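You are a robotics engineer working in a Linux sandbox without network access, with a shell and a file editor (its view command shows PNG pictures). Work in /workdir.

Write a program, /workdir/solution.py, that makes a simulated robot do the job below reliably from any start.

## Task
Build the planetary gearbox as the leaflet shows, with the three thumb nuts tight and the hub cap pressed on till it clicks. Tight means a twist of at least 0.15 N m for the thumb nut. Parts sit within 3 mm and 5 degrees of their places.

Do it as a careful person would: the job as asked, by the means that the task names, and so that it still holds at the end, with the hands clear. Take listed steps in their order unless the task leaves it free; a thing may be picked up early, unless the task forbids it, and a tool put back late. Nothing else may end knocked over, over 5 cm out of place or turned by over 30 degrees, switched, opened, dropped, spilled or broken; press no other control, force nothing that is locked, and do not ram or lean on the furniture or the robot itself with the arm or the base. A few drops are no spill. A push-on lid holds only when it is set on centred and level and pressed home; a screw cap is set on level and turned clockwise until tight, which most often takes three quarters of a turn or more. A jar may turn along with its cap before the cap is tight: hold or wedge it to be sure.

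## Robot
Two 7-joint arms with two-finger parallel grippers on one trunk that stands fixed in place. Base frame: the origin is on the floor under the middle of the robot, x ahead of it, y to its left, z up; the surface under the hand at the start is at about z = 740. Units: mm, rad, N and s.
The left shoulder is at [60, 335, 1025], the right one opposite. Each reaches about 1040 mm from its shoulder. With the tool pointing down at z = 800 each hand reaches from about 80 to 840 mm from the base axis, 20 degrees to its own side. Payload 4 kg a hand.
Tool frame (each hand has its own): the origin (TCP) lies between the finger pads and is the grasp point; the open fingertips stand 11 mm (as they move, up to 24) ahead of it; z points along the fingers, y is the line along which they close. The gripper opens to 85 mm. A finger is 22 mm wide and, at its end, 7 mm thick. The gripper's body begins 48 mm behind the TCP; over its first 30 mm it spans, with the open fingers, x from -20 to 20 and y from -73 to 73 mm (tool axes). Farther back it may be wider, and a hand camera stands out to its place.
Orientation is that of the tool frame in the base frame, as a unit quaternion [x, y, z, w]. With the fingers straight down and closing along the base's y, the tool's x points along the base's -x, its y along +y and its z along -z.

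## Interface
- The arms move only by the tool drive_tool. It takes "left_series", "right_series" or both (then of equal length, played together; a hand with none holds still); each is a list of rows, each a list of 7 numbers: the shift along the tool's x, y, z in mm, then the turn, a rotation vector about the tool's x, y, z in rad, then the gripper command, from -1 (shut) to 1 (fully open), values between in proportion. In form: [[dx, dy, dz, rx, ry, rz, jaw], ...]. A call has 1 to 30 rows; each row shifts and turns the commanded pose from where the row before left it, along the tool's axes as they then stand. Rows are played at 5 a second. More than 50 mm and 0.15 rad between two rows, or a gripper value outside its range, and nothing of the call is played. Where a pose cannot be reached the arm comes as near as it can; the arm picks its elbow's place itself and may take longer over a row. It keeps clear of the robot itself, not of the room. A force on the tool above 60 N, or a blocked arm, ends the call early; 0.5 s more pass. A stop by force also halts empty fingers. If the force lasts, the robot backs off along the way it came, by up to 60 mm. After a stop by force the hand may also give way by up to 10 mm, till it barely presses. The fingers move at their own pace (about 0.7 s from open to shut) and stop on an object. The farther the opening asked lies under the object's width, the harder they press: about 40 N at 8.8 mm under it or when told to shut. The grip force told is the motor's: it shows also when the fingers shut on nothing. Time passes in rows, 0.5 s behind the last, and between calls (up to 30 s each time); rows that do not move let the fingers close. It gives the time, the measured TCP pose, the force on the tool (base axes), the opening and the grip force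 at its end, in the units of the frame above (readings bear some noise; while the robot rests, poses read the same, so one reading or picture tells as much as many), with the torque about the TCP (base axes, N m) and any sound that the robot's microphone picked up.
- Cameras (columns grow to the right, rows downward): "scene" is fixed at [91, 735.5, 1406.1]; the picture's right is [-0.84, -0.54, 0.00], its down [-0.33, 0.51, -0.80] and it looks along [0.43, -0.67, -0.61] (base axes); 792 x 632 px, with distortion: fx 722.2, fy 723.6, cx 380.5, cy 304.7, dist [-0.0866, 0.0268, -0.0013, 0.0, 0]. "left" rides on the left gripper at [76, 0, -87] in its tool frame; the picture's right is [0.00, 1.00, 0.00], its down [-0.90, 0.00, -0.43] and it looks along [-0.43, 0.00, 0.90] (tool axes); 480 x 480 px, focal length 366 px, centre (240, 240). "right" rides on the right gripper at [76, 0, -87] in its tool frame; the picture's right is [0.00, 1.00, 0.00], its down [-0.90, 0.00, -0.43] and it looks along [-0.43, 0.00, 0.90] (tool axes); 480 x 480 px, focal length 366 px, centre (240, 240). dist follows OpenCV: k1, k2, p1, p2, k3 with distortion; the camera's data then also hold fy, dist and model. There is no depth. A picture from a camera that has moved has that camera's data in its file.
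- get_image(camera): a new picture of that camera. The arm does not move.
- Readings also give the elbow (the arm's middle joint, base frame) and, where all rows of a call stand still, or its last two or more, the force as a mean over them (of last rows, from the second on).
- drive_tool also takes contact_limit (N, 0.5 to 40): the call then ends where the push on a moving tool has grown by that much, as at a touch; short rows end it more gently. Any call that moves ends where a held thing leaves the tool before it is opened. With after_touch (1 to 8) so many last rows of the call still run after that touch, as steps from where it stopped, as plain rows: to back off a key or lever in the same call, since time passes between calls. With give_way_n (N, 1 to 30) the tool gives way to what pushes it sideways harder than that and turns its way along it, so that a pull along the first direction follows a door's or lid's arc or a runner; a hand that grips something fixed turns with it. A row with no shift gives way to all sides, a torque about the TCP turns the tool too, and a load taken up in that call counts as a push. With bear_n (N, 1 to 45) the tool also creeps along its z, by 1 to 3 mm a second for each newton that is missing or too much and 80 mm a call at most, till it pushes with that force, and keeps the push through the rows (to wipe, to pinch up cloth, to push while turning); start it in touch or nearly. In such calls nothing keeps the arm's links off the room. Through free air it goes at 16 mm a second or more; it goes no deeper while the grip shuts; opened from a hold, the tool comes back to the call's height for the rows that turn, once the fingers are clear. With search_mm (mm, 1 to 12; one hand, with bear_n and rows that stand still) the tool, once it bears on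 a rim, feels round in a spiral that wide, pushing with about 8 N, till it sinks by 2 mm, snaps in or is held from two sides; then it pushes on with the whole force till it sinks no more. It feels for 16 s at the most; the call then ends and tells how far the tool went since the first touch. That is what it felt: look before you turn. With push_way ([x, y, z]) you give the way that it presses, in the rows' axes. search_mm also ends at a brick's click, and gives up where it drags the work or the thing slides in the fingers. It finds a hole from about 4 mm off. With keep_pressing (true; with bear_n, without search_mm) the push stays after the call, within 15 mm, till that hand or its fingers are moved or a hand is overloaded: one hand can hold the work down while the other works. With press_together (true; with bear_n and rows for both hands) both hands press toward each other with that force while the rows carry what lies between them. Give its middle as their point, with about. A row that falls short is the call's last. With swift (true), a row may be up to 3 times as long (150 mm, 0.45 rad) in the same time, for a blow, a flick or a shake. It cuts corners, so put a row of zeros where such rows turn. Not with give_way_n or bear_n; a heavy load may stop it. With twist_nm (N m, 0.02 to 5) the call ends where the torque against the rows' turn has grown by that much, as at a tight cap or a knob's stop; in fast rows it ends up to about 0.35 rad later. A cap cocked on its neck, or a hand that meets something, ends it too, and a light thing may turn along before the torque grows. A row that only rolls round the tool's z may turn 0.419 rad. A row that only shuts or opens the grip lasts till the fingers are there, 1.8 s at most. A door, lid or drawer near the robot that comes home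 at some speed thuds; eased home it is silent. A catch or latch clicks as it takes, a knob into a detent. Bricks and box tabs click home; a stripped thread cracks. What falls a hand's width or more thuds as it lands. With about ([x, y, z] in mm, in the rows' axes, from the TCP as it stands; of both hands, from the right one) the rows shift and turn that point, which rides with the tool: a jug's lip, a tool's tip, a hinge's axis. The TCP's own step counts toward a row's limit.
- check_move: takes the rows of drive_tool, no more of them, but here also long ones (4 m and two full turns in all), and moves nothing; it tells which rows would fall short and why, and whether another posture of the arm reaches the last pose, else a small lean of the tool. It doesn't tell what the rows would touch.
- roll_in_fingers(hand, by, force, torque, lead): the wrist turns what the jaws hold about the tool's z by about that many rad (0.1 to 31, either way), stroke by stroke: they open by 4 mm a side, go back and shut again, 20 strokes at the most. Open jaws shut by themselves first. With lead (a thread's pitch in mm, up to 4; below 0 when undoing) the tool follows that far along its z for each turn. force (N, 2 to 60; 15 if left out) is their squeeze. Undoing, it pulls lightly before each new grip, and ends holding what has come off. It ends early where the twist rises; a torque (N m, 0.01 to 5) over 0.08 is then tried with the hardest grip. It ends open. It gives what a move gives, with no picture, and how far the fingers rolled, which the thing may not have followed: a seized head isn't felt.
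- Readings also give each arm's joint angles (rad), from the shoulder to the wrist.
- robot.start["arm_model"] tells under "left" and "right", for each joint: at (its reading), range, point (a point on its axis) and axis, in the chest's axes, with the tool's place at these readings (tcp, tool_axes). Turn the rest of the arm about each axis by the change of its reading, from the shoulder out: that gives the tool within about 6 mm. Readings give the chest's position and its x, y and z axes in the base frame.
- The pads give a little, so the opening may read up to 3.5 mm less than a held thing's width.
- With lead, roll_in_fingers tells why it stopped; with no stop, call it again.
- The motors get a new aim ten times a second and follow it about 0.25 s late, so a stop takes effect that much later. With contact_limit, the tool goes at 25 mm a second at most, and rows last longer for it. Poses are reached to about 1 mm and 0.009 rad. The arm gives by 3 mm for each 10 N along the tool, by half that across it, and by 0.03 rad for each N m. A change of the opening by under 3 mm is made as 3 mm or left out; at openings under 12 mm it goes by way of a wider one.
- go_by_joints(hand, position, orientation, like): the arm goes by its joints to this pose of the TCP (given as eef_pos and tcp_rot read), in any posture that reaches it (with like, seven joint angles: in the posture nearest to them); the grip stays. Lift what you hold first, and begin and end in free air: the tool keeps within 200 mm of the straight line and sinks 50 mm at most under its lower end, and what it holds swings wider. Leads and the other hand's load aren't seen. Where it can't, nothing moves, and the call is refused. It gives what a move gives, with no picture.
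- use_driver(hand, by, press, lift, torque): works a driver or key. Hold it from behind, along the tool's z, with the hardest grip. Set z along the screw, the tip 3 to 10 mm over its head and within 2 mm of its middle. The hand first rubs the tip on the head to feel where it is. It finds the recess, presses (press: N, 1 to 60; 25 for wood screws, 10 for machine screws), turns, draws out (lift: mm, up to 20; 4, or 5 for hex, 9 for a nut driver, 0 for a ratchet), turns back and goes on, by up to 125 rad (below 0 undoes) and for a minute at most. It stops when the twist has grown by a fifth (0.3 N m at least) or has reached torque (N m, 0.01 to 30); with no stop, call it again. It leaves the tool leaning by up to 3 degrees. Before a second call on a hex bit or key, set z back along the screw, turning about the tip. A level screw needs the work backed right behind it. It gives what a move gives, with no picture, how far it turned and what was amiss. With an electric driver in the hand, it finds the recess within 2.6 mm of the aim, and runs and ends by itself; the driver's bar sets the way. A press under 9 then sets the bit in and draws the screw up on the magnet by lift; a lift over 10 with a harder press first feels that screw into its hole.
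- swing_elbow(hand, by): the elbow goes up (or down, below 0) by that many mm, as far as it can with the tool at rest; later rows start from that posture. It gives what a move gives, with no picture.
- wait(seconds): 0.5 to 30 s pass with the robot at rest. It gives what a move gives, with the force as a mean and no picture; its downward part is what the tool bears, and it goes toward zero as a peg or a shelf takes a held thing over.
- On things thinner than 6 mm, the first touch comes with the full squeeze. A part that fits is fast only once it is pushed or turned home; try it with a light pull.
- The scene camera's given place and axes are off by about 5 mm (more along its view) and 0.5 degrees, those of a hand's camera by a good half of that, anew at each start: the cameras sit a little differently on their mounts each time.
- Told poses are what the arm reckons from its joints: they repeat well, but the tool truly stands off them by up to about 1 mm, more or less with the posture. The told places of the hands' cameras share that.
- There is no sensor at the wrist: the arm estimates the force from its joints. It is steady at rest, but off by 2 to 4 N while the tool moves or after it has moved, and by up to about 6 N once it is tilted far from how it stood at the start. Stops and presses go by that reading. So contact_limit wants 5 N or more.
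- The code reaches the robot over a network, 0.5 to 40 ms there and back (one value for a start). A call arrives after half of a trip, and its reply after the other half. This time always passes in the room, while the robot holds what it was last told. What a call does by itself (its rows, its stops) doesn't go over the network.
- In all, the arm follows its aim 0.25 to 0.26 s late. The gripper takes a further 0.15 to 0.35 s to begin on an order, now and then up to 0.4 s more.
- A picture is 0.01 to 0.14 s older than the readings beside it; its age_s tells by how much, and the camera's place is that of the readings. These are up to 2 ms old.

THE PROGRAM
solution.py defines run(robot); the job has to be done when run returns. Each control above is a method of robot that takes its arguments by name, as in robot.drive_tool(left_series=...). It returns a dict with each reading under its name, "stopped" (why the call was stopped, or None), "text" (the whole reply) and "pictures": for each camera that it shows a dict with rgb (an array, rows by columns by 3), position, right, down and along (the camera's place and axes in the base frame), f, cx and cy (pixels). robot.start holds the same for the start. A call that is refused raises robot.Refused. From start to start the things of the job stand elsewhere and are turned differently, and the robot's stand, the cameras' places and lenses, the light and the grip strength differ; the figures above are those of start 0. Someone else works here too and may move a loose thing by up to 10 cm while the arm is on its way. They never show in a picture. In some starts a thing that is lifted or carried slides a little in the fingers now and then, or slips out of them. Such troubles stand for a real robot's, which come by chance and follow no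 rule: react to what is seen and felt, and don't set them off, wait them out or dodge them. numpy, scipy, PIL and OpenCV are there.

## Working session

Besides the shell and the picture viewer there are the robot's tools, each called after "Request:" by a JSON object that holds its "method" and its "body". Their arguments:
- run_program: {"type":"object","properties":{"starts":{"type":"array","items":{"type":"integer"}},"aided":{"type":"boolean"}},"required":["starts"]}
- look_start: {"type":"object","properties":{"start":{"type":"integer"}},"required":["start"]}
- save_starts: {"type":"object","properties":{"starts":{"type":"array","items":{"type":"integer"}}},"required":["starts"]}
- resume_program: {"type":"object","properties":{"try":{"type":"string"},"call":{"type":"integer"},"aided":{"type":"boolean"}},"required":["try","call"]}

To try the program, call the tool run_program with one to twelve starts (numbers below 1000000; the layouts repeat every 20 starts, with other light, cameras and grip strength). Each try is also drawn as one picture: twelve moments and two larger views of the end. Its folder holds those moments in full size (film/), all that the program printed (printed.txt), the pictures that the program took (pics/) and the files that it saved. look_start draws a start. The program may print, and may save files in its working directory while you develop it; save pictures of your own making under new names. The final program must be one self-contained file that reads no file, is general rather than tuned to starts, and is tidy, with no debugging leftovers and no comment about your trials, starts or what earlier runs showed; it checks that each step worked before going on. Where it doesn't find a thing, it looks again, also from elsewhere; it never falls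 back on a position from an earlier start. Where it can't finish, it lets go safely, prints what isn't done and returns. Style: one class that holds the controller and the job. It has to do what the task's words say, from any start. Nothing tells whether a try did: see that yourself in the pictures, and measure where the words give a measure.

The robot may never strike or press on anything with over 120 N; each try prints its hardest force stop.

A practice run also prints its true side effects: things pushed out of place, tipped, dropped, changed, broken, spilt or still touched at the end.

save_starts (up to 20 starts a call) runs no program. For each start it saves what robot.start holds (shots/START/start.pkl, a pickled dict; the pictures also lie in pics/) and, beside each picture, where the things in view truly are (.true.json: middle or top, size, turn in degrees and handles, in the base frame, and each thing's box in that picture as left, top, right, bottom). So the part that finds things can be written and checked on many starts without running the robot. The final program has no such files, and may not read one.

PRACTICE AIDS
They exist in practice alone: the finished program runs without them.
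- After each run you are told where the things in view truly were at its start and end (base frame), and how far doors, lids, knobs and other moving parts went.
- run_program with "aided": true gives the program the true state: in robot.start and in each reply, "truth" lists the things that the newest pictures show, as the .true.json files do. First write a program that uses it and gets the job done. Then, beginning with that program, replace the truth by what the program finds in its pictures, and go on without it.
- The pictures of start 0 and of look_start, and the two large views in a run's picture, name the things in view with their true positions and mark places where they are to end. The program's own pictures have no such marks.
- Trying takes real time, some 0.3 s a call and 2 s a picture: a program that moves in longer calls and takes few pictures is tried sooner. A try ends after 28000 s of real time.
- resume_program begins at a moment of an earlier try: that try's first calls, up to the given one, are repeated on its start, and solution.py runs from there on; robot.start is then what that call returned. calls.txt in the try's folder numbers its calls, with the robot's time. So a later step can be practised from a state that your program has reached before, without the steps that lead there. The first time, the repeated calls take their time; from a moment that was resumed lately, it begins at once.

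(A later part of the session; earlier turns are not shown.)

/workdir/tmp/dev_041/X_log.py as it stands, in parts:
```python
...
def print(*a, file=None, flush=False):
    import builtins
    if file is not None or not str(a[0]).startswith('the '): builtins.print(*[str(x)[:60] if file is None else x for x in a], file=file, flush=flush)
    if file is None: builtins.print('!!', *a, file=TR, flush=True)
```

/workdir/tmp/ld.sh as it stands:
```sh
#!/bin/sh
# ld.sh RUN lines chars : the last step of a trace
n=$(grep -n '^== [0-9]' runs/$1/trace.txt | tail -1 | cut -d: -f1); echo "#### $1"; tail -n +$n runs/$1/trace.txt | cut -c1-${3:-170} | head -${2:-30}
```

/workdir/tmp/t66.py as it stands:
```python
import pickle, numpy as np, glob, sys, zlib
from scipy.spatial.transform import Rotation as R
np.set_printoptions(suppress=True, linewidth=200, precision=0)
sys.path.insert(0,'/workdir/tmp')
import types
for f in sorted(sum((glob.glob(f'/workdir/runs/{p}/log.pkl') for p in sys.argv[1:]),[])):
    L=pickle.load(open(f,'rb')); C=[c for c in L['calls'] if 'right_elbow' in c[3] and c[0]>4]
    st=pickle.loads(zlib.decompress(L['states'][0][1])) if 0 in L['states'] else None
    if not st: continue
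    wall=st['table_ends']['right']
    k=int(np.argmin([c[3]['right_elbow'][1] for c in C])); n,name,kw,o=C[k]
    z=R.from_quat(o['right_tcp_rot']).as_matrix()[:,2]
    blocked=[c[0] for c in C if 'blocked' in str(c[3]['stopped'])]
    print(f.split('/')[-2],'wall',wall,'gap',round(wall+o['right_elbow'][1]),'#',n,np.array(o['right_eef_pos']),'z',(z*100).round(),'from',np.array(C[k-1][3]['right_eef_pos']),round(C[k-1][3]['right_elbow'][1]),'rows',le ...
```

Request:
{"method": "run_program", "body": {"starts": [100,102,105,106,107,109,112,114,115,116,118,119]}}

```text
start 100: the program ran to its end; ended at 1419 s after 1059 calls; force stops 0; side effects: none; picture: runs/044_start100/film.png
truly, at the start (base frame, mm): gearbox plate middle [608.0, 38.0, 766.0], turned 82.0 degrees; ball bearing middle [405.0, 390.0, 758.0], turned -90.0 degrees; ball bearing middle [405.0, 330.0, 758.0], turned -90.0 degrees; ball bearing middle [405.0, 270.0, 758.0], turned -90.0 degrees; ball bearing middle [405.0, 210.0, 758.0], turned -90.0 degrees; planet gear middle [621.0, 431.0, 756.0], turned -62.0 degrees; gear spacer middle [536.0, 459.0, 749.0], turned 119.0 degrees; planet gear middle [452.0, 282.0, 756.0], turned 9.0 degrees; gear spacer middle [527.0, 201.0, 758.0], turned -128.0 degrees; planet gear middle [475.0, 220.0, 756.0], turned -68.0 degrees; gear spacer middle [560.0, 261.0, 758.0], turned -104.0 degrees; sun gear middle [451.0, 378.0, 761.0], turned -84.0 degrees; ring gear middle [577.0, -175.0, 756.0], turned -92.0 degrees; spider plate middle [598.0, -307.0, 758.0], turned -70.0 degrees; hand wheel middle [335.0, -321.0, 763.0], turned -144.0 degrees; thumb nut middle [400.0, -88.0, 751.0], turned -66.0 degrees
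truly, at the end (base frame, mm): gearbox plate middle [607.0, 37.0, 766.0], turned 81.0 degrees; planet gear middle [630.0, 64.0, 757.0], turned -123.0 degrees; planet gear middle [572.0, 42.0, 757.0], turned 117.0 degrees; planet gear middle [620.0, 4.0, 757.0], turned -95.0 degrees; gear spacer middle [572.0, 42.0, 766.0], turned -25.0 degrees; sun gear middle [608.0, 37.0, 762.0], turned -89.0 degrees; ring gear middle [607.0, 37.0, 757.0], turned -42.0 degrees; spider plate middle [611.0, 28.0, 779.0], turned -159.0 degrees; hand wheel middle [608.0, 37.0, 787.0], turned -147.0 degrees; thumb nut middle [620.0, 3.0, 790.0], turned 4.0 degrees; thumb nut middle [630.0, 65.0, 790.0], turned -142.0 degrees; thumb nut middle [572.0, 43.0, 790.0], turned -5.0 degrees; hub cap middle [608.0, 37.0, 814.0], turned -88.0 degrees; parts board middle [510.0, 300.0, 750.0], turned -90.0 degrees; parts board middle [510.0, -230.0, 756.0], turned -90.0 degrees; leaflet middle [840.0, 110.0, 873.0], turned -89.0 degrees
The gearbox is built.

start 102: the program ran to its end; ended at 1254 s after 908 calls; force stops 0; side effects: none; picture: runs/044_start102/film.png
truly, at the start (base frame, mm): gearbox plate middle [570.0, -104.0, 766.0], turned -93.0 degrees; ball bearing middle [405.0, 240.0, 758.0], turned -90.0 degrees; ball bearing middle [405.0, 180.0, 758.0], turned -90.0 degrees; ball bearing middle [405.0, 120.0, 758.0], turned -90.0 degrees; ball bearing middle [405.0, 60.0, 758.0], turned -90.0 degrees; planet gear middle [584.0, 231.0, 756.0], turned -68.0 degrees; gear spacer middle [624.0, 308.0, 749.0], turned -154.0 degrees; planet gear middle [475.0, 150.0, 756.0], turned -79.0 degrees; gear spacer middle [539.0, 109.0, 758.0], turned -115.0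 degrees; planet gear middle [419.0, -52.0, 747.0], turned 137.0 degrees; gear spacer middle [572.0, 47.0, 758.0], turned -118.0 degrees; sun gear middle [532.0, 309.0, 752.0], turned 89.0 degrees; ring gear middle [529.0, -295.0, 756.0], turned 163.0 degrees; spider plate middle [598.0, -457.0, 758.0], turned -70.0 degrees; hand wheel middle [445.0, -543.0, 763.0], turned -170.0 degrees; thumb nut middle [371.0, -264.0, 756.0], turned -59.0 degrees
truly, at the end (base frame, mm): gearbox plate middle [567.0, -110.0, 766.0], turned -96.0 degrees; planet gear middle [545.0, -140.0, 757.0], turned -169.0 degrees; gear spacer middle [546.0, -139.0, 766.0], turned 115.0 degrees; planet gear middle [602.0, -114.0, 757.0], turned 9.0 degrees; gear spacer middle [552.0, -78.0, 766.0], turned -93.0 degrees; planet gear middle [552.0, -78.0, 757.0], turned 162.0 degrees; sun gear middle [567.0, -110.0, 762.0], turned 81.0 degrees; ring gear middle [567.0, -110.0, 757.0], turned 164.0 degrees; spider plate middle [576.0, -112.0, 779.0], turned -96.0 degrees; hand wheel middle [567.0, -110.0, 787.0], turned -165.0 degrees; thumb nut middle [546.0, -140.0, 790.0], turned -36.0 degrees; thumb nut middle [602.0, -114.0, 790.0], turned 86.0 degrees; thumb nut middle [552.0, -78.0, 790.0], turned 2.0 degrees; hub cap middle [567.0, -110.0, 814.0], turned 170.0 degrees; parts board middle [510.0, 150.0, 750.0], turned -90.0 degrees; parts board middle [510.0, -380.0, 756.0], turned -90.0 degrees
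The gearbox is built.

start 105: the program ran to its end; ended at 1075 s after 830 calls; force stops 0; side effects: gb nut0 on the floor; picture: runs/044_start105/film.png
truly, at the start (base frame, mm): gearbox plate middle [561.0, -62.0, 766.0], turned 89.0 degrees; ball bearing middle [355.0, 290.0, 758.0], turned -90.0 degrees; ball bearing middle [355.0, 230.0, 758.0], turned -90.0 degrees; ball bearing middle [355.0, 170.0, 758.0], turned -90.0 degrees; ball bearing middle [355.0, 110.0, 758.0], turned -90.0 degrees; planet gear middle [446.0, 216.0, 756.0], turned 159.0 degrees; gear spacer middle [519.0, 265.0, 758.0], turned 77.0 degrees; planet gear middle [524.0, 71.0, 756.0], turned -168.0 degrees; gear spacer middle [495.0, 210.0, 758.0], turned -90.0 degrees; planet gear middle [395.0, -69.0, 747.0], turned 41.0 degrees; gear spacer middle [587.0, 68.0, 758.0], turned -156.0 degrees; sun gear middle [555.0, 317.0, 761.0], turned 95.0 degrees; ring gear middle [465.0, -234.0, 756.0], turned -6.0 degrees; spider plate middle [549.0, -407.0, 758.0], turned -70.0 degrees; hand wheel middle [343.0, -473.0, 763.0], turned 98.0 degrees; thumb nut middle [306.0, -196.0, 750.0], turned 171.0 degrees
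truly, at the end (base frame, mm): gearbox plate middle [558.0, -64.0, 766.0], turned 88.0 degrees; planet gear middle [576.0, -34.0, 757.0], turned 73.0 degrees; planet gear middle [574.0, -95.0, 757.0], turned -135.0 degrees; planet gear middle [522.0, -63.0, 757.0], turned -49.0 degrees; sun gear middle [558.0, -64.0, 762.0], turned 88.0 degrees; ring gear middle [558.0, -63.0, 757.0], turned -12.0 degrees; spider plate middle [562.0, -56.0, 779.0], turned -32.0 degrees; hand wheel middle [343.0, -473.0, 763.0], turned 98.0 degrees; thumb nut middle [574.0, -95.0, 790.0], turned -17.0 degrees; thumb nut middle [522.0, -62.0, 790.0], turned -12.0 degrees; hub cap middle [395.0, -404.0, 756.0], turned 119.0 degrees; parts board middle [460.0, -330.0, 756.0], turned -90.0 degrees; parts board middle [459.0, 200.0, 750.0], turned -90.0 degrees; leaflet middle [793.0, -141.0, 873.0], turned -89.0 degrees
no nut was found
Not done: a nut is not fitted; a wheel is not fitted; a cap

start 106: the program ran to its end; ended at 1291 s after 972 calls; force stops 0; side effects: none; picture: runs/044_start106/film.png
truly, at the start (base frame, mm): gearbox plate middle [522.0, -5.0, 766.0], turned -80.0 degrees; ball bearing middle [331.0, 284.0, 758.0], turned -92.0 degrees; ball bearing middle [329.0, 224.0, 758.0], turned -92.0 degrees; ball bearing middle [327.0, 164.0, 758.0], turned -92.0 degrees; planet gear middle [547.0, 374.0, 756.0], turned 11.0 degrees; gear spacer middle [580.0, 293.0, 758.0], turned 11.0 degrees; planet gear middle [392.0, 259.0, 756.0], turned -163.0 degrees; gear spacer middle [447.0, 224.0, 758.0], turned 117.0 degrees; planet gear middle [380.0, -47.0, 747.0], turned 45.0 degrees; gear spacer middle [477.0, 121.0, 758.0], turned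 -6.0 degrees; sun gear middle [441.0, 344.0, 761.0], turned 112.0 degrees; ring gear middle [530.0, -202.0, 756.0], turned 152.0 degrees; spider plate middle [548.0, -357.0, 758.0], turned -70.0 degrees; hand wheel middle [331.0, -449.0, 763.0], turned 140.0 degrees; thumb nut middle [350.0, -180.0, 756.0], turned -90.0 degrees; thumb nut middle [338.0, -256.0, 756.0], turned 87.0 degrees
truly, at the end (base frame, mm): gearbox plate middle [519.0, -7.0, 766.0], turned -83.0 degrees; planet gear middle [498.0, 21.0, 757.0], turned 62.0 degrees; gear spacer middle [505.0, -40.0, 766.0], turned -13.0 degrees; planet gear middle [555.0, -2.0, 757.0], turned 120.0 degrees; gear spacer middle [555.0, -3.0, 766.0], turned 34.0 degrees; planet gear middle [505.0, -40.0, 757.0], turned 31.0 degrees; gear spacer middle [497.0, 21.0, 766.0], turned 32.0 degrees; sun gear middle [519.0, -7.0, 762.0], turned 58.0 degrees; ring gear middle [519.0, -8.0, 757.0], turned 100.0 degrees; spider plate middle [528.0, -6.0, 779.0], turned -82.0 degrees; hand wheel middle [519.0, -7.0, 787.0], turned 173.0 degrees; thumb nut middle [497.0, 21.0, 790.0], turned 12.0 degrees; thumb nut middle [555.0, -3.0, 790.0], turned -160.0 degrees; thumb nut middle [505.0, -40.0, 790.0], turned -25.0 degrees; hub cap middle [519.0, -7.0, 815.0], turned -107.0 degrees; parts board middle [435.0, 250.0, 750.0], turned -92.0 degrees
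The gearbox is built.

start 107: the program ran to its end; ended at 1475 s after 1056 calls; force stops 0; side effects: none; picture: runs/044_start107/film.png
truly, at the start (base frame, mm): gearbox plate middle [486.0, 84.0, 766.0], turned -92.0 degrees; ball bearing middle [305.0, 440.0, 758.0], turned -90.0 degrees; ball bearing middle [305.0, 380.0, 758.0], turned -90.0 degrees; ball bearing middle [305.0, 320.0, 758.0], turned -90.0 degrees; ball bearing middle [305.0, 260.0, 758.0], turned -90.0 degrees; planet gear middle [278.0, 515.0, 747.0], turned 60.0 degrees; gear spacer middle [466.0, 508.0, 749.0], turned -134.0 degrees; planet gear middle [463.0, 224.0, 756.0], turned -1.0 degrees; gear spacer middle [271.0, 342.0, 758.0], turned -148.0 degrees; planet gear middle [328.0, 168.0, 747.0], turned 136.0 degrees; gear spacer middle [479.0, 351.0, 758.0], turned 92.0 degrees; sun gear middle [549.0, 507.0, 752.0], turned 34.0 degrees; ring gear middle [463.0, -90.0, 756.0], turned 83.0 degrees; spider plate middle [502.0, -256.0, 758.0], turned -71.0 degrees; hand wheel middle [391.0, -220.0, 772.0], turned 22.0 degrees; thumb nut middle [326.0, -86.0, 756.0], turned -50.0 degrees
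truly, at the end (base frame, mm): gearbox plate middle [489.0, 89.0, 766.0], turned -97.0 degrees; planet gear middle [525.0, 85.0, 757.0], turned 128.0 degrees; planet gear middle [476.0, 122.0, 757.0], turned 6.0 degrees; planet gear middle [468.0, 60.0, 757.0], turned 97.0 degrees; sun gear middle [490.0, 89.0, 762.0], turned 24.0 degrees; ring gear middle [490.0, 89.0, 757.0], turned 23.0 degrees; spider plate middle [498.0, 88.0, 779.0], turned -97.0 degrees; hand wheel middle [490.0, 88.0, 787.0], turned 25.0 degrees; thumb nut middle [468.0, 60.0, 790.0], turned 5.0 degrees; thumb nut middle [476.0, 122.0, 790.0], turned -141.0 degrees; thumb nut middle [525.0, 84.0, 790.0], turned 112.0 degrees; hub cap middle [490.0, 88.0, 814.0], turned 52.0 degrees; parts board middle [410.0, 350.0, 750.0], turned -90.0 degrees; parts board middle [415.0, -177.0, 756.0], turned -91.0 degrees; leaflet middle [732.0, 200.0, 873.0], turned -88.0 degrees
The gearbox is built.

start 109: the program ran to its end; ended at 1308 s after 941 calls; force stops 0; side effects: none; picture: runs/044_start109/film.png
truly, at the start (base frame, mm): gearbox plate middle [574.0, 107.0, 766.0], turned 82.0 degrees; ball bearing middle [405.0, 440.0, 758.0], turned -90.0 degrees; ball bearing middle [405.0, 380.0, 758.0], turned -90.0 degrees; ball bearing middle [405.0, 320.0, 758.0], turned -90.0 degrees; ball bearing middle [405.0, 260.0, 758.0], turned -90.0 degrees; planet gear middle [459.0, 479.0, 756.0], turned 85.0 degrees; gear spacer middle [370.0, 384.0, 758.0], turned 147.0 degrees; planet gear middle [475.0, 350.0, 756.0], turned -79.0 degrees; gear spacer middle [550.0, 320.0, 758.0], turned -134.0 degrees; planet gear middle [433.0, 49.0, 747.0], turned -94.0 degrees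; gear spacer middle [369.0, 351.0, 758.0], turned -163.0 degrees; sun gear middle [625.0, 385.0, 761.0], turned 77.0 degrees; ring gear middle [510.0, -84.0, 756.0], turned 72.0 degrees; spider plate middle [598.0, -257.0, 758.0], turned -70.0 degrees; hand wheel middle [349.0, -347.0, 763.0], turned 84.0 degrees; thumb nut middle [366.0, -62.0, 756.0], turned -134.0 degrees
truly, at the end (base frame, mm): gearbox plate middle [576.0, 104.0, 766.0], turned 82.0 degrees; planet gear middle [598.0, 132.0, 757.0], turned 46.0 degrees; planet gear middle [589.0, 70.0, 757.0], turned -42.0 degrees; planet gear middle [540.0, 108.0, 757.0], turned -13.0 degrees; sun gear middle [576.0, 104.0, 762.0], turned 73.0 degrees; ring gear middle [576.0, 103.0, 757.0], turned 5.0 degrees; spider plate middle [579.0, 96.0, 779.0], turned -158.0 degrees; hand wheel middle [575.0, 104.0, 787.0], turned 79.0 degrees; thumb nut middle [598.0, 132.0, 790.0], turned -40.0 degrees; thumb nut middle [540.0, 109.0, 790.0], turned -15.0 degrees; thumb nut middle [589.0, 70.0, 790.0], turned -4.0 degrees; hub cap middle [575.0, 104.0, 814.0], turned -75.0 degrees; parts board middle [510.0, -180.0, 756.0], turned -90.0 degrees; parts board middle [510.0, 350.0, 750.0], turned -90.0 degrees; leaflet middle [810.0, 78.0, 873.0], turned -80.0 degrees
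The gearbox is built.

start 112: the program ran to its end; ended at 1453 s after 1086 calls; force stops 0; side effects: none; picture: runs/044_start112/film.png
truly, at the start (base frame, mm): gearbox plate middle [528.0, -10.0, 766.0], turned -80.0 degrees; ball bearing middle [344.0, 325.0, 758.0], turned -87.0 degrees; ball bearing middle [346.0, 266.0, 758.0], turned -87.0 degrees; ball bearing middle [349.0, 206.0, 758.0], turned -87.0 degrees; ball bearing middle [352.0, 146.0, 758.0], turned -87.0 degrees; planet gear middle [420.0, 334.0, 756.0], turned 173.0 degrees; gear spacer middle [589.0, 263.0, 758.0], turned -119.0 degrees; planet gear middle [418.0, 239.0, 756.0], turned -76.0 degrees; gear spacer middle [482.0, 185.0, 758.0], turned 45.0 degrees; planet gear middle [421.0, 138.0, 756.0], turned -28.0 degrees; gear spacer middle [494.0, 131.0, 758.0], turned 85.0 degrees; sun gear middle [498.0, 272.0, 761.0], turned -80.0 degrees; ring gear middle [503.0, -183.0, 756.0], turned -88.0 degrees; spider plate middle [565.0, -343.0, 758.0], turned -73.0 degrees; hand wheel middle [404.0, -364.0, 772.0], turned -165.0 degrees; thumb nut middle [404.0, -166.0, 756.0], turned -77.0 degrees
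truly, at the end (base frame, mm): gearbox plate middle [517.0, -14.0, 766.0], turned -84.0 degrees; planet gear middle [496.0, 16.0, 757.0], turned -148.0 degrees; gear spacer middle [496.0, 15.0, 766.0], turned -82.0 degrees; planet gear middle [553.0, -10.0, 757.0], turned -150.0 degrees; gear spacer middle [502.0, -47.0, 766.0], turned -15.0 degrees; planet gear middle [502.0, -47.0, 757.0], turned -29.0 degrees; gear spacer middle [552.0, -10.0, 766.0], turned 0.0 degrees; sun gear middle [518.0, -13.0, 762.0], turned -65.0 degrees; ring gear middle [517.0, -14.0, 757.0], turned -141.0 degrees; spider plate middle [526.0, -13.0, 779.0], turned -84.0 degrees; hand wheel middle [518.0, -13.0, 787.0], turned -125.0 degrees; thumb nut middle [496.0, 16.0, 790.0], turned -50.0 degrees; thumb nut middle [502.0, -46.0, 790.0], turned -176.0 degrees; thumb nut middle [553.0, -10.0, 790.0], turned -19.0 degrees; hub cap middle [518.0, -13.0, 814.0], turned 172.0 degrees; parts board middle [452.0, 241.0, 750.0], turned -88.0 degrees
The gearbox is built.

start 114: the program ran to its end; ended at 1413 s after 1050 calls; force stops 0; side effects: none; picture: runs/044_start114/film.png
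truly, at the start (base frame, mm): gearbox plate middle [505.0, 85.0, 766.0], turned -90.0 degrees; ball bearing middle [355.0, 440.0, 758.0], turned -90.0 degrees; ball bearing middle [355.0, 380.0, 758.0], turned -90.0 degrees; ball bearing middle [355.0, 320.0, 758.0], turned -90.0 degrees; ball bearing middle [355.0, 260.0, 758.0], turned -90.0 degrees; planet gear middle [631.0, 451.0, 747.0], turned -59.0 degrees; gear spacer middle [570.0, 428.0, 758.0], turned -152.0 degrees; planet gear middle [444.0, 335.0, 756.0], turned 169.0 degrees; gear spacer middle [496.0, 336.0, 758.0], turned 68.0 degrees; planet gear middle [425.0, 202.0, 752.0], turned -122.0 degrees; gear spacer middle [495.0, 280.0, 758.0], turned -90.0 degrees; sun gear middle [613.0, 375.0, 759.0], turned 165.0 degrees; ring gear middle [514.0, -84.0, 756.0], turned -100.0 degrees; spider plate middle [548.0, -257.0, 758.0], turned -70.0 degrees; hand wheel middle [424.0, -342.0, 763.0], turned -109.0 degrees; thumb nut middle [294.0, -62.0, 747.0], turned -161.0 degrees
truly, at the end (base frame, mm): gearbox plate middle [506.0, 86.0, 766.0], turned -92.0 degrees; planet gear middle [487.0, 56.0, 757.0], turned -167.0 degrees; gear spacer middle [490.0, 118.0, 766.0], turned -126.0 degrees; planet gear middle [490.0, 118.0, 757.0], turned -106.0 degrees; gear spacer middle [487.0, 56.0, 766.0], turned 36.0 degrees; planet gear middle [542.0, 85.0, 757.0], turned 13.0 degrees; gear spacer middle [542.0, 85.0, 766.0], turned -5.0 degrees; sun gear middle [506.0, 87.0, 762.0], turned -154.0 degrees; ring gear middle [506.0, 86.0, 757.0], turned -42.0 degrees; spider plate middle [515.0, 86.0, 779.0], turned -92.0 degrees; hand wheel middle [506.0, 87.0, 787.0], turned -99.0 degrees; thumb nut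 middle [542.0, 85.0, 790.0], turned 41.0 degrees; thumb nut middle [487.0, 56.0, 790.0], turned -158.0 degrees; thumb nut middle [489.0, 118.0, 790.0], turned 94.0 degrees; hub cap middle [506.0, 87.0, 814.0], turned -106.0 degrees; parts board middle [460.0, -180.0, 756.0], turned -90.0 degrees
The gearbox is built.

start 115: the program ran to its end; ended at 1433 s after 1075 calls; force stops 0; side effects: none; picture: runs/044_start115/film.png
truly, at the start (base frame, mm): gearbox plate middle [564.0, -9.0, 766.0], turned -94.0 degrees; ball bearing middle [405.0, 340.0, 758.0], turned -90.0 degrees; ball bearing middle [405.0, 280.0, 758.0], turned -90.0 degrees; ball bearing middle [405.0, 220.0, 758.0], turned -90.0 degrees; ball bearing middle [405.0, 160.0, 758.0], turned -90.0 degrees; planet gear middle [593.0, 305.0, 756.0], turned -123.0 degrees; gear spacer middle [659.0, 393.0, 749.0], turned -1.0 degrees; planet gear middle [580.0, 126.0, 756.0], turned -99.0 degrees; gear spacer middle [543.0, 230.0, 758.0], turned -115.0 degrees; planet gear middle [450.0, 131.0, 756.0], turned -176.0 degrees; gear spacer middle [372.0, 198.0, 758.0], turned 116.0 degrees; sun gear middle [603.0, 384.0, 761.0], turned -124.0 degrees; ring gear middle [528.0, -191.0, 756.0], turned -109.0 degrees; spider plate middle [599.0, -357.0, 758.0], turned -70.0 degrees; hand wheel middle [335.0, -414.0, 763.0], turned -74.0 degrees; thumb nut middle [355.0, -151.0, 750.0], turned 71.0 degrees
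truly, at the end (base frame, mm): gearbox plate middle [562.0, -13.0, 766.0], turned -98.0 degrees; planet gear middle [540.0, -41.0, 757.0], turned -174.0 degrees; gear spacer middle [548.0, 20.0, 766.0], turned 14.0 degrees; planet gear middle [548.0, 20.0, 757.0], turned -81.0 degrees; gear spacer middle [540.0, -41.0, 766.0], turned -148.0 degrees; planet gear middle [597.0, -18.0, 757.0], turned -84.0 degrees; gear spacer middle [598.0, -17.0, 766.0], turned -102.0 degrees; sun gear middle [562.0, -13.0, 762.0], turned -128.0 degrees; ring gear middle [561.0, -13.0, 757.0], turned -178.0 degrees; spider plate middle [570.0, -14.0, 779.0], turned -98.0 degrees; hand wheel middle [563.0, -12.0, 787.0], turned -70.0 degrees; thumb nut middle [548.0, 21.0, 790.0], turned -143.0 degrees; thumb nut middle [597.0, -18.0, 790.0], turned -15.0 degrees; thumb nut middle [540.0, -41.0, 790.0], turned 92.0 degrees; hub cap middle [563.0, -12.0, 814.0], turned -169.0 degrees; parts board middle [510.0, -280.0, 756.0], turned -90.0 degrees
The gearbox is built.

start 116: the program ran to its end; ended at 1395 s after 1031 calls; force stops 0; side effects: none; picture: runs/044_start116/film.png
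truly, at the start (base frame, mm): gearbox plate middle [567.0, 86.0, 766.0], turned 66.0 degrees; ball bearing middle [405.0, 440.0, 758.0], turned -90.0 degrees; ball bearing middle [405.0, 380.0, 758.0], turned -90.0 degrees; ball bearing middle [405.0, 320.0, 758.0], turned -90.0 degrees; ball bearing middle [405.0, 260.0, 758.0], turned -90.0 degrees; planet gear middle [593.0, 448.0, 756.0], turned -108.0 degrees; gear spacer middle [392.0, 473.0, 758.0], turned -157.0 degrees; planet gear middle [475.0, 350.0, 756.0], turned -79.0 degrees; gear spacer middle [524.0, 340.0, 758.0], turned -134.0 degrees; planet gear middle [515.0, 253.0, 756.0], turned 60.0 degrees; gear spacer middle [570.0, 299.0, 758.0], turned -96.0 degrees; sun gear middle [671.0, 410.0, 757.0], turned -179.0 degrees; ring gear middle [516.0, -111.0, 756.0], turned -92.0 degrees; spider plate middle [599.0, -257.0, 758.0], turned -70.0 degrees; hand wheel middle [352.0, -339.0, 763.0], turned 71.0 degrees; thumb nut middle [373.0, -122.0, 756.0], turned -104.0 degrees
truly, at the end (base frame, mm): gearbox plate middle [565.0, 87.0, 766.0], turned 62.0 degrees; planet gear middle [566.0, 50.0, 757.0], turned -61.0 degrees; gear spacer middle [596.0, 105.0, 766.0], turned 145.0 degrees; planet gear middle [533.0, 104.0, 757.0], turned -63.0 degrees; gear spacer middle [534.0, 103.0, 766.0], turned -43.0 degrees; planet gear middle [596.0, 106.0, 757.0], turned 28.0 degrees; sun gear middle [565.0, 87.0, 762.0], turned -159.0 degrees; ring gear middle [565.0, 87.0, 757.0], turned -174.0 degrees; spider plate middle [565.0, 78.0, 779.0], turned -178.0 degrees; hand wheel middle [565.0, 87.0, 787.0], turned 80.0 degrees; thumb nut middle [596.0, 105.0, 790.0], turned -77.0 degrees; thumb nut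 middle [534.0, 104.0, 790.0], turned 71.0 degrees; thumb nut middle [566.0, 51.0, 790.0], turned 39.0 degrees; hub cap middle [565.0, 87.0, 814.0], turned 144.0 degrees; parts board middle [510.0, -180.0, 756.0], turned -90.0 degrees; parts board middle [509.0, 350.0, 750.0], turned -90.0 degrees
The gearbox is built.

start 118: the program ran to its end; ended at 1581 s after 1171 calls; force stops 0; side effects: none; picture: runs/044_start118/film.png
truly, at the start (base frame, mm): gearbox plate middle [532.0, -5.0, 766.0], turned -90.0 degrees; ball bearing middle [355.0, 340.0, 758.0], turned -90.0 degrees; ball bearing middle [355.0, 280.0, 758.0], turned -90.0 degrees; ball bearing middle [355.0, 220.0, 758.0], turned -90.0 degrees; ball bearing middle [355.0, 160.0, 758.0], turned -90.0 degrees; planet gear middle [575.0, 366.0, 756.0], turned -159.0 degrees; gear spacer middle [476.0, 299.0, 758.0], turned 19.0 degrees; planet gear middle [433.0, 239.0, 756.0], turned -35.0 degrees; gear spacer middle [492.0, 216.0, 758.0], turned 16.0 degrees; planet gear middle [465.0, 116.0, 756.0], turned 86.0 degrees; gear spacer middle [306.0, 163.0, 749.0], turned -46.0 degrees; sun gear middle [381.0, 408.0, 752.0], turned 160.0 degrees; ring gear middle [485.0, -182.0, 756.0], turned 12.0 degrees; spider plate middle [549.0, -357.0, 758.0], turned -70.0 degrees; hand wheel middle [288.0, -446.0, 763.0], turned 55.0 degrees; thumb nut middle [308.0, -242.0, 751.0], turned 138.0 degrees
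truly, at the end (base frame, mm): gearbox plate middle [528.0, -4.0, 766.0], turned -92.0 degrees; planet gear middle [509.0, -34.0, 757.0], turned 163.0 degrees; gear spacer middle [509.0, -34.0, 766.0], turned -15.0 degrees; planet gear middle [564.0, -5.0, 757.0], turned 44.0 degrees; gear spacer middle [565.0, -5.0, 766.0], turned 104.0 degrees; planet gear middle [512.0, 28.0, 757.0], turned 104.0 degrees; gear spacer middle [512.0, 28.0, 766.0], turned -17.0 degrees; sun gear middle [529.0, -4.0, 762.0], turned 146.0 degrees; ring gear middle [528.0, -4.0, 757.0], turned -52.0 degrees; spider plate middle [537.0, -4.0, 779.0], turned -92.0 degrees; hand wheel middle [529.0, -4.0, 787.0], turned 83.0 degrees; thumb nut middle [509.0, -34.0, 790.0], turned 156.0 degrees; thumb nut middle [564.0, -5.0, 790.0], turned 64.0 degrees; thumb nut middle [512.0, 28.0, 790.0], turned -79.0 degrees; hub cap middle [529.0, -3.0, 815.0], turned -51.0 degrees; parts board middle [460.0, -280.0, 756.0], turned -90.0 degrees
The gearbox is built.

start 119: the program ran to its end; ended at 1264 s after 947 calls; force stops 0; side effects: none; picture: runs/044_start119/film.png
truly, at the start (base frame, mm): gearbox plate middle [577.0, 41.0, 766.0], turned -95.0 degrees; ball bearing middle [455.0, 390.0, 758.0], turned -90.0 degrees; ball bearing middle [455.0, 330.0, 758.0], turned -90.0 degrees; ball bearing middle [455.0, 270.0, 758.0], turned -90.0 degrees; ball bearing middle [455.0, 210.0, 758.0], turned -90.0 degrees; planet gear middle [635.0, 366.0, 756.0], turned -2.0 degrees; gear spacer middle [570.0, 321.0, 758.0], turned 0.0 degrees; planet gear middle [627.0, 196.0, 756.0], turned -31.0 degrees; gear spacer middle [422.0, 285.0, 758.0], turned 9.0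 degrees; planet gear middle [515.0, 170.0, 756.0], turned -2.0 degrees; gear spacer middle [440.0, 176.0, 758.0], turned 99.0 degrees; sun gear middle [557.0, 456.0, 757.0], turned -175.0 degrees; ring gear middle [602.0, -148.0, 756.0], turned 116.0 degrees; spider plate middle [648.0, -307.0, 758.0], turned -70.0 degrees; hand wheel middle [550.0, -394.0, 763.0], turned 158.0 degrees; thumb nut middle [427.0, -106.0, 756.0], turned -89.0 degrees
truly, at the end (base frame, mm): gearbox plate middle [575.0, 41.0, 766.0], turned -97.0 degrees; planet gear middle [553.0, 12.0, 757.0], turned -50.0 degrees; gear spacer middle [553.0, 12.0, 766.0], turned -100.0 degrees; planet gear middle [611.0, 36.0, 757.0], turned 41.0 degrees; gear spacer middle [611.0, 36.0, 766.0], turned 31.0 degrees; planet gear middle [561.0, 74.0, 757.0], turned 11.0 degrees; gear spacer middle [561.0, 74.0, 766.0], turned 158.0 degrees; sun gear middle [575.0, 41.0, 762.0], turned 168.0 degrees; ring gear middle [575.0, 41.0, 757.0], turned 53.0 degrees; spider plate middle [584.0, 39.0, 779.0], turned -97.0 degrees; hand wheel middle [575.0, 41.0, 787.0], turned 163.0 degrees; thumb nut middle [553.0, 12.0, 790.0], turned -52.0 degrees; thumb nut middle [611.0, 36.0, 790.0], turned -40.0 degrees; parts board middle [560.0, 300.0, 750.0], turned -90.0 degrees; parts board middle [560.0, -230.0, 756.0], turned -90.0 degrees
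The gearbox is built.
```

```bash
cd /workdir; sh tmp/ld.sh 044_start105 40 | cut -c1-230; for r in runs/044*; do printf "\n${r#runs/044_}"; grep -E "run_down|twist|hard" $r/trace.txt | awk '/run_down/{if(l)printf " %s",l; l="";next} /twist/{l=$2} END{printf " %s",l}'; done; echo; grep -E "!!" runs/044*/trace.txt | grep -v "is built" | cut -c1-120; python3 tmp/t66.py '044*' | cut -c1-40 | sort -k5 -n | head -3
```

```text
#### 044_start105
== 15 call 745 t960 real 1390
nut
  inspect v189 [ 307. -194.  756.] [ 311.29 -195.98  746.08] tilt 43 s0.65
  plan right SHIFT cost 10.1/2.1 open 38 turn [-11. -11. -73.] in tool [12.14 -0.   26.47] to [ 650. -200.  740.] r[ 0.  0. 30.] turn [-43.  -6.  14.] 10s
  pick v190 True w 24.8 grip 36.3
    #762 t994 drive_tool {} pos[ 299.  -193.   839.6] F[ 1.4  0.1 -1.8] w12.4 stop=stopped in row 3 (right hand): the held thing left the tool; the commanded pose is now 
!! the nut is not in the fingers
    #763 HEARD thud
  review v191 ABSENT [-0.5  -0.13  0.34] tilt 0.4 s0.28 [30, 14, 17, 15]
  fallen v193 None 8s
  inspect v194 [ 299. -193.  749.] None
  survey right v198 38
  survey left v202 24
  survey right v206 19
  survey left v210 19
  survey right v214 25
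  survey left v218 27
!! no nut was found
!! Not done: a nut is not fitted; a wheel is not fitted; a cap is not fitted
== end call 830 t1075 real 1521

start100 0.233 0.236 0.227
start102 0.238 0.217 0.228
start105 0.209 0.202
start106 0.231 0.250 0.239
start107 0.200 0.218 0.233
start109 0.234 0.238 0.236
start112 0.231 0.218 0.210
start114 0.206 0.241 0.200
start115 0.187 0.205 0.191
start116 0.176 0.192 0.192
start118 0.226 0.232 0.227
start119 0.206 0.199 0.205
runs/044_start100/trace.txt:!! the planet is not in the fingers
runs/044_start100/trace.txt:!! the spider is not in the fingers
runs/044_start100/trace.txt:!! the spider is not in the fingers
runs/044_start100/trace.txt:!! the nut is not in the fingers
runs/044_start102/trace.txt:!! the spacer is not in the fingers
runs/044_start105/trace.txt:!! the bearing is not in the fingers
runs/044_start105/trace.txt:!! the nut is not in the fingers
runs/044_start105/trace.txt:!! no nut was found
runs/044_start105/trace.txt:!! Not done: a nut is not fitted; a wheel is not fitted; a cap is not fitted
runs/044_start112/trace.txt:!! the nut is not in the fingers
runs/044_start112/trace.txt:!! the nut is not in the fingers
runs/044_start114/trace.txt:!! the bearing is not in the fingers
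runs/044_start114/trace.txt:!! the bearing is not in the fingers
runs/044_start115/trace.txt:!! the nut is not in the fingers
runs/044_start118/trace.txt:!! the nut is not in the fingers
runs/044_start118/trace.txt:!! the nut is not in the fingers
044_start116 wall 580.0 gap 182 # 992 [ 
044_start114 wall 580.0 gap 187 # 983 [ 
044_start119 wall 634.0 gap 209 # 879 [ 
```

```bash
cd /workdir; cat > tmp/t78.py <<'E'
import re,glob,sys
from collections import Counter
picks=Counter(); slips=Counter()
for run in sorted(sum((glob.glob('runs/'+p) for p in sys.argv[1:]),[])):
    name=None; L=open(run+'/trace.txt').read().split('\n'); kind=''; grip=''; stop=''; n=0
    for i,l in enumerate(L):
        if re.fullmatch(r'[a-z]+',l): name=l
        m=re.match(r'  plan (\w+) (\w+) cost (\S+) .*in tool (\[.*?\])',l)
        if m: kind=m[2]; plan=f'{m[1]} {m[2]} {m[4]}'; stop=''
        m=re.match(r'  pick v\d+ True w (\S+) grip (\S+)',l)
        if m: picks[name,kind]+=1; grip=m[2]; n+=1
        m=re.search(r'#(\d+) t(\d+).*pos(\[.*?\]).*row (\d+).*left the tool',l)
        if m: stop=f'#{m[1]} {m[3]} row {m[4]}'
        if 'not in the fingers' in l:
            slips[name,kind]+=1
            nxt=next((x for x in L[i+1:i+14] if re.match(r'  (inspect|fallen) v\d+ .*tilt',x)),'')
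            print(run[5:],name,'pick',n,plan,'grip',grip,stop,'->',re.sub(r'.*\[','[',nxt)[:40])
print({k:(slips[k],v) for k,v in sorted(picks.items())})
E
python3 tmp/t78.py '033*' '036*' '041*' '042*' '044*'
```

```text
033_start0 bearing pick 2 left seats [ 0.   -0.   25.62] grip 39.7 #88 [561.   68.5 827.2] row 14 -> [405.11 210.46 754.96] tilt 0 s0.82
033_start27 bearing pick 1 left SHIFT [ 9.73  0.   25.55] grip 28.1 #66 [309.1 237.4 832.2] row 5 -> [304.66 439.83 754.73] tilt 0 s0.81
033_start31 spider pick 14 right seats [  0.   -15.25  19.48] grip 31.7 #431 [ 652.4 -293.   828.5] row 7 -> [ 649.36 -352.67  749.  ] tilt 0 s0.65
033_start9 spacer pick 10 left seats [-0.  -0.  34.2] grip 20.9 #346 [368.  350.2 807.6] row 3 -> [369.22 350.58 749.08] tilt 0 s0.61
041_start61 sun pick 5 left seats [-0.  -0.  39.7] grip 20.3 #187 [614.1 127.4 844.2] row 11 -> [-89.95  23.92   4.31] tilt 15 s0.55 34s
041_start61 ring pick 10 left seats [  0.  -57.8  27.2] grip 19.6  -> [603.82 -90.9  748.79] tilt 0 s0.55
041_start63 nut pick 17 right seats [-0.    0.   29.39] grip 20.2 #813 [ 508.8 -177.9  837.3] row 8 -> [ 471.94 -213.93  748.76] tilt 0 s0.68
041_start64 spider pick 14 right seats [  0.   -15.25  19.48] grip 1.6 #426 [ 505.1 -404.7  801.6] row 1 -> [ 490.87 -409.08  754.25] tilt 0 s0.60
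041_start70 ring pick 9 right seats [-0.  57.8 27.2] grip 40.0 #269 [ 539.1 -120.4  832.2] row 6 -> [ 568.48 -143.05  749.26] tilt 0 s0.61
041_start70 spacer pick 12 left seats [-0.  -0.  34.2] grip 40.3 #342 [597.3 133.  838.1] row 8 -> [592.03 174.39 748.71] tilt 0 s0.65
041_start70 spacer pick 13 left seats [-0.  -0.  34.2] grip 40.1 #358 [600.5  78.7 839.3] row 9 -> [-68.46  67.94   7.79] tilt 0 s0.78 16s
041_start70 nut pick 17 right seats [ 0.    0.   29.39] grip 0.1 #452 [ 443.9 -239.5  806.6] row 1 -> [ 444.14 -238.69  749.21] tilt 0 s0.57
041_start70 wheel pick 22 right seats [ 0.    0.   58.35] grip 39.9 #1117 [ 555.3 -133.6  866.8] row 11 -> [ 534.15 -177.67  753.68] tilt 61 s0.59
041_start73 nut pick 21 right seats [-0.    0.   29.39] grip 26.3 #788 [ 317.2 -210.3  839.2] row 3 -> [ 311.91 -223.48  748.87] tilt 0 s0.62
042_start87 spacer pick 15 left seats [-0.  -0.  34.2] grip 36.1 #457 [466.7 351.3 838.5] row 8 -> [466.93 403.12 748.92] tilt 0 s0.65
042_start87 wheel pick 23 right seats [ 0.    0.   58.35] grip 36.3 #963 [448.8 -29.9 869. ] row 9 -> [434.   -79.82 749.11] tilt 0 s0.59
044_start100 planet pick 8 left seats [-0.   -0.   25.79] grip 32.8 #250 [622.4 359.3 831.3] row 5 -> [621.69 425.66 748.99] tilt 0 s0.60
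044_start100 spider pick 14 right seats [-0.   15.25 19.48] grip 33.4 #412 [ 580.9 -250.3  828.4] row 4 -> [ 588.82 -309.84  754.12] tilt 0 s0.53
044_start100 spider pick 15 right seats [  0.   -15.25  19.48] grip 32.4 #431 [ 608.6 -134.2  828.2] row 9 -> [ 594.37 -184.77  748.73] tilt 0 s0.65
044_start100 nut pick 18 right seats [ 0.    0.   29.39] grip 33.2 #652 [ 731.  -179.   793.6] row 3 -> [ 733.17 -179.5   739.84] tilt 0 s0.62
044_start102 spacer pick 10 left seats [-0.  -0.  34.2] grip 41.9 #325 [611.5  19.1 839.5] row 12 -> [571.69  47.61 748.93] tilt 0 s0.62
044_start105 bearing pick 1 left seats [-0.   -0.   25.62] grip 36.9 #62 [538.4 -38.2 829.6] row 11 -> [60.39 59.81  7.36] tilt 0 s0.76 10s
044_start105 nut pick 17 right SHIFT [12.14 -0.   26.47] grip 36.3 #762 [ 299.  -193.   839.6] row 3 -> 
044_start112 nut pick 16 left seats [-0.   -0.   29.39] grip 31.4 #588 [453.4 -21.9 839. ] row 13 -> [  52.52 -107.39   13.51] tilt 180 s0.61
044_start112 nut pick 17 right SHIFT [-0.54  0.   17.86] grip 31.5 #621 [359.5 -11.9 842.4] row 4 -> [ 404.19 -165.99  748.81] tilt 0 s0.58
044_start114 bearing pick 3 left seats [-0.   -0.   25.62] grip 32.5 #114 [487.  116.2 830.8] row 9 -> [-31.65 -38.49   8.33] tilt 0 s0.70 7s
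044_start114 bearing pick 6 left seats [-0.   -0.   25.62] grip 32.8 #172 [382.9 309.4 829.4] row 4 -> [359.98 360.7  748.83] tilt 0 s0.73
044_start115 nut pick 17 right seats [ 0.    0.   29.39] grip 22.7 #822 [ 486.5 -142.7  837.7] row 9 -> [ 476.38 -180.83  761.88] tilt 91 s0.51
044_start118 nut pick 17 right seats [ 0.    0.   29.39] grip 22.1 #796 [512.6 -36.7 833.5] row 14 -> [ 539.11 -132.75  758.55] tilt 151 s0.61
044_start118 nut pick 18 right SHIFT [ 2.22  0.   17.23] grip 22.1 #833 [398.4 -86.6 842.5] row 4 -> [294.58 -70.15 754.36] tilt 180 s0.56
{('bearing', 'SHIFT'): (1, 16), ('bearing', 'seats'): (4, 164), ('cap', 'SHIFT'): (0, 16), ('cap', 'seats'): (0, 39), ('nut', 'SHIFT'): (3, 32), ('nut', 'seats'): (7, 124), ('planet', 'SHIFT'): (0, 8), ('planet', 'seats'): (1, 120), ('ring', 'seats'): (2, 42), ('spacer', 'SHIFT'): (0, 7), ('spacer', 'seats'): (5, 123), ('spider', 'seats'): (4, 43), ('sun', 'SHIFT'): (0, 11), ('sun', 'seats'): (1, 42), ('wheel', 'SHIFT'): (0, 3), ('wheel', 'seats'): (2, 41)}
```

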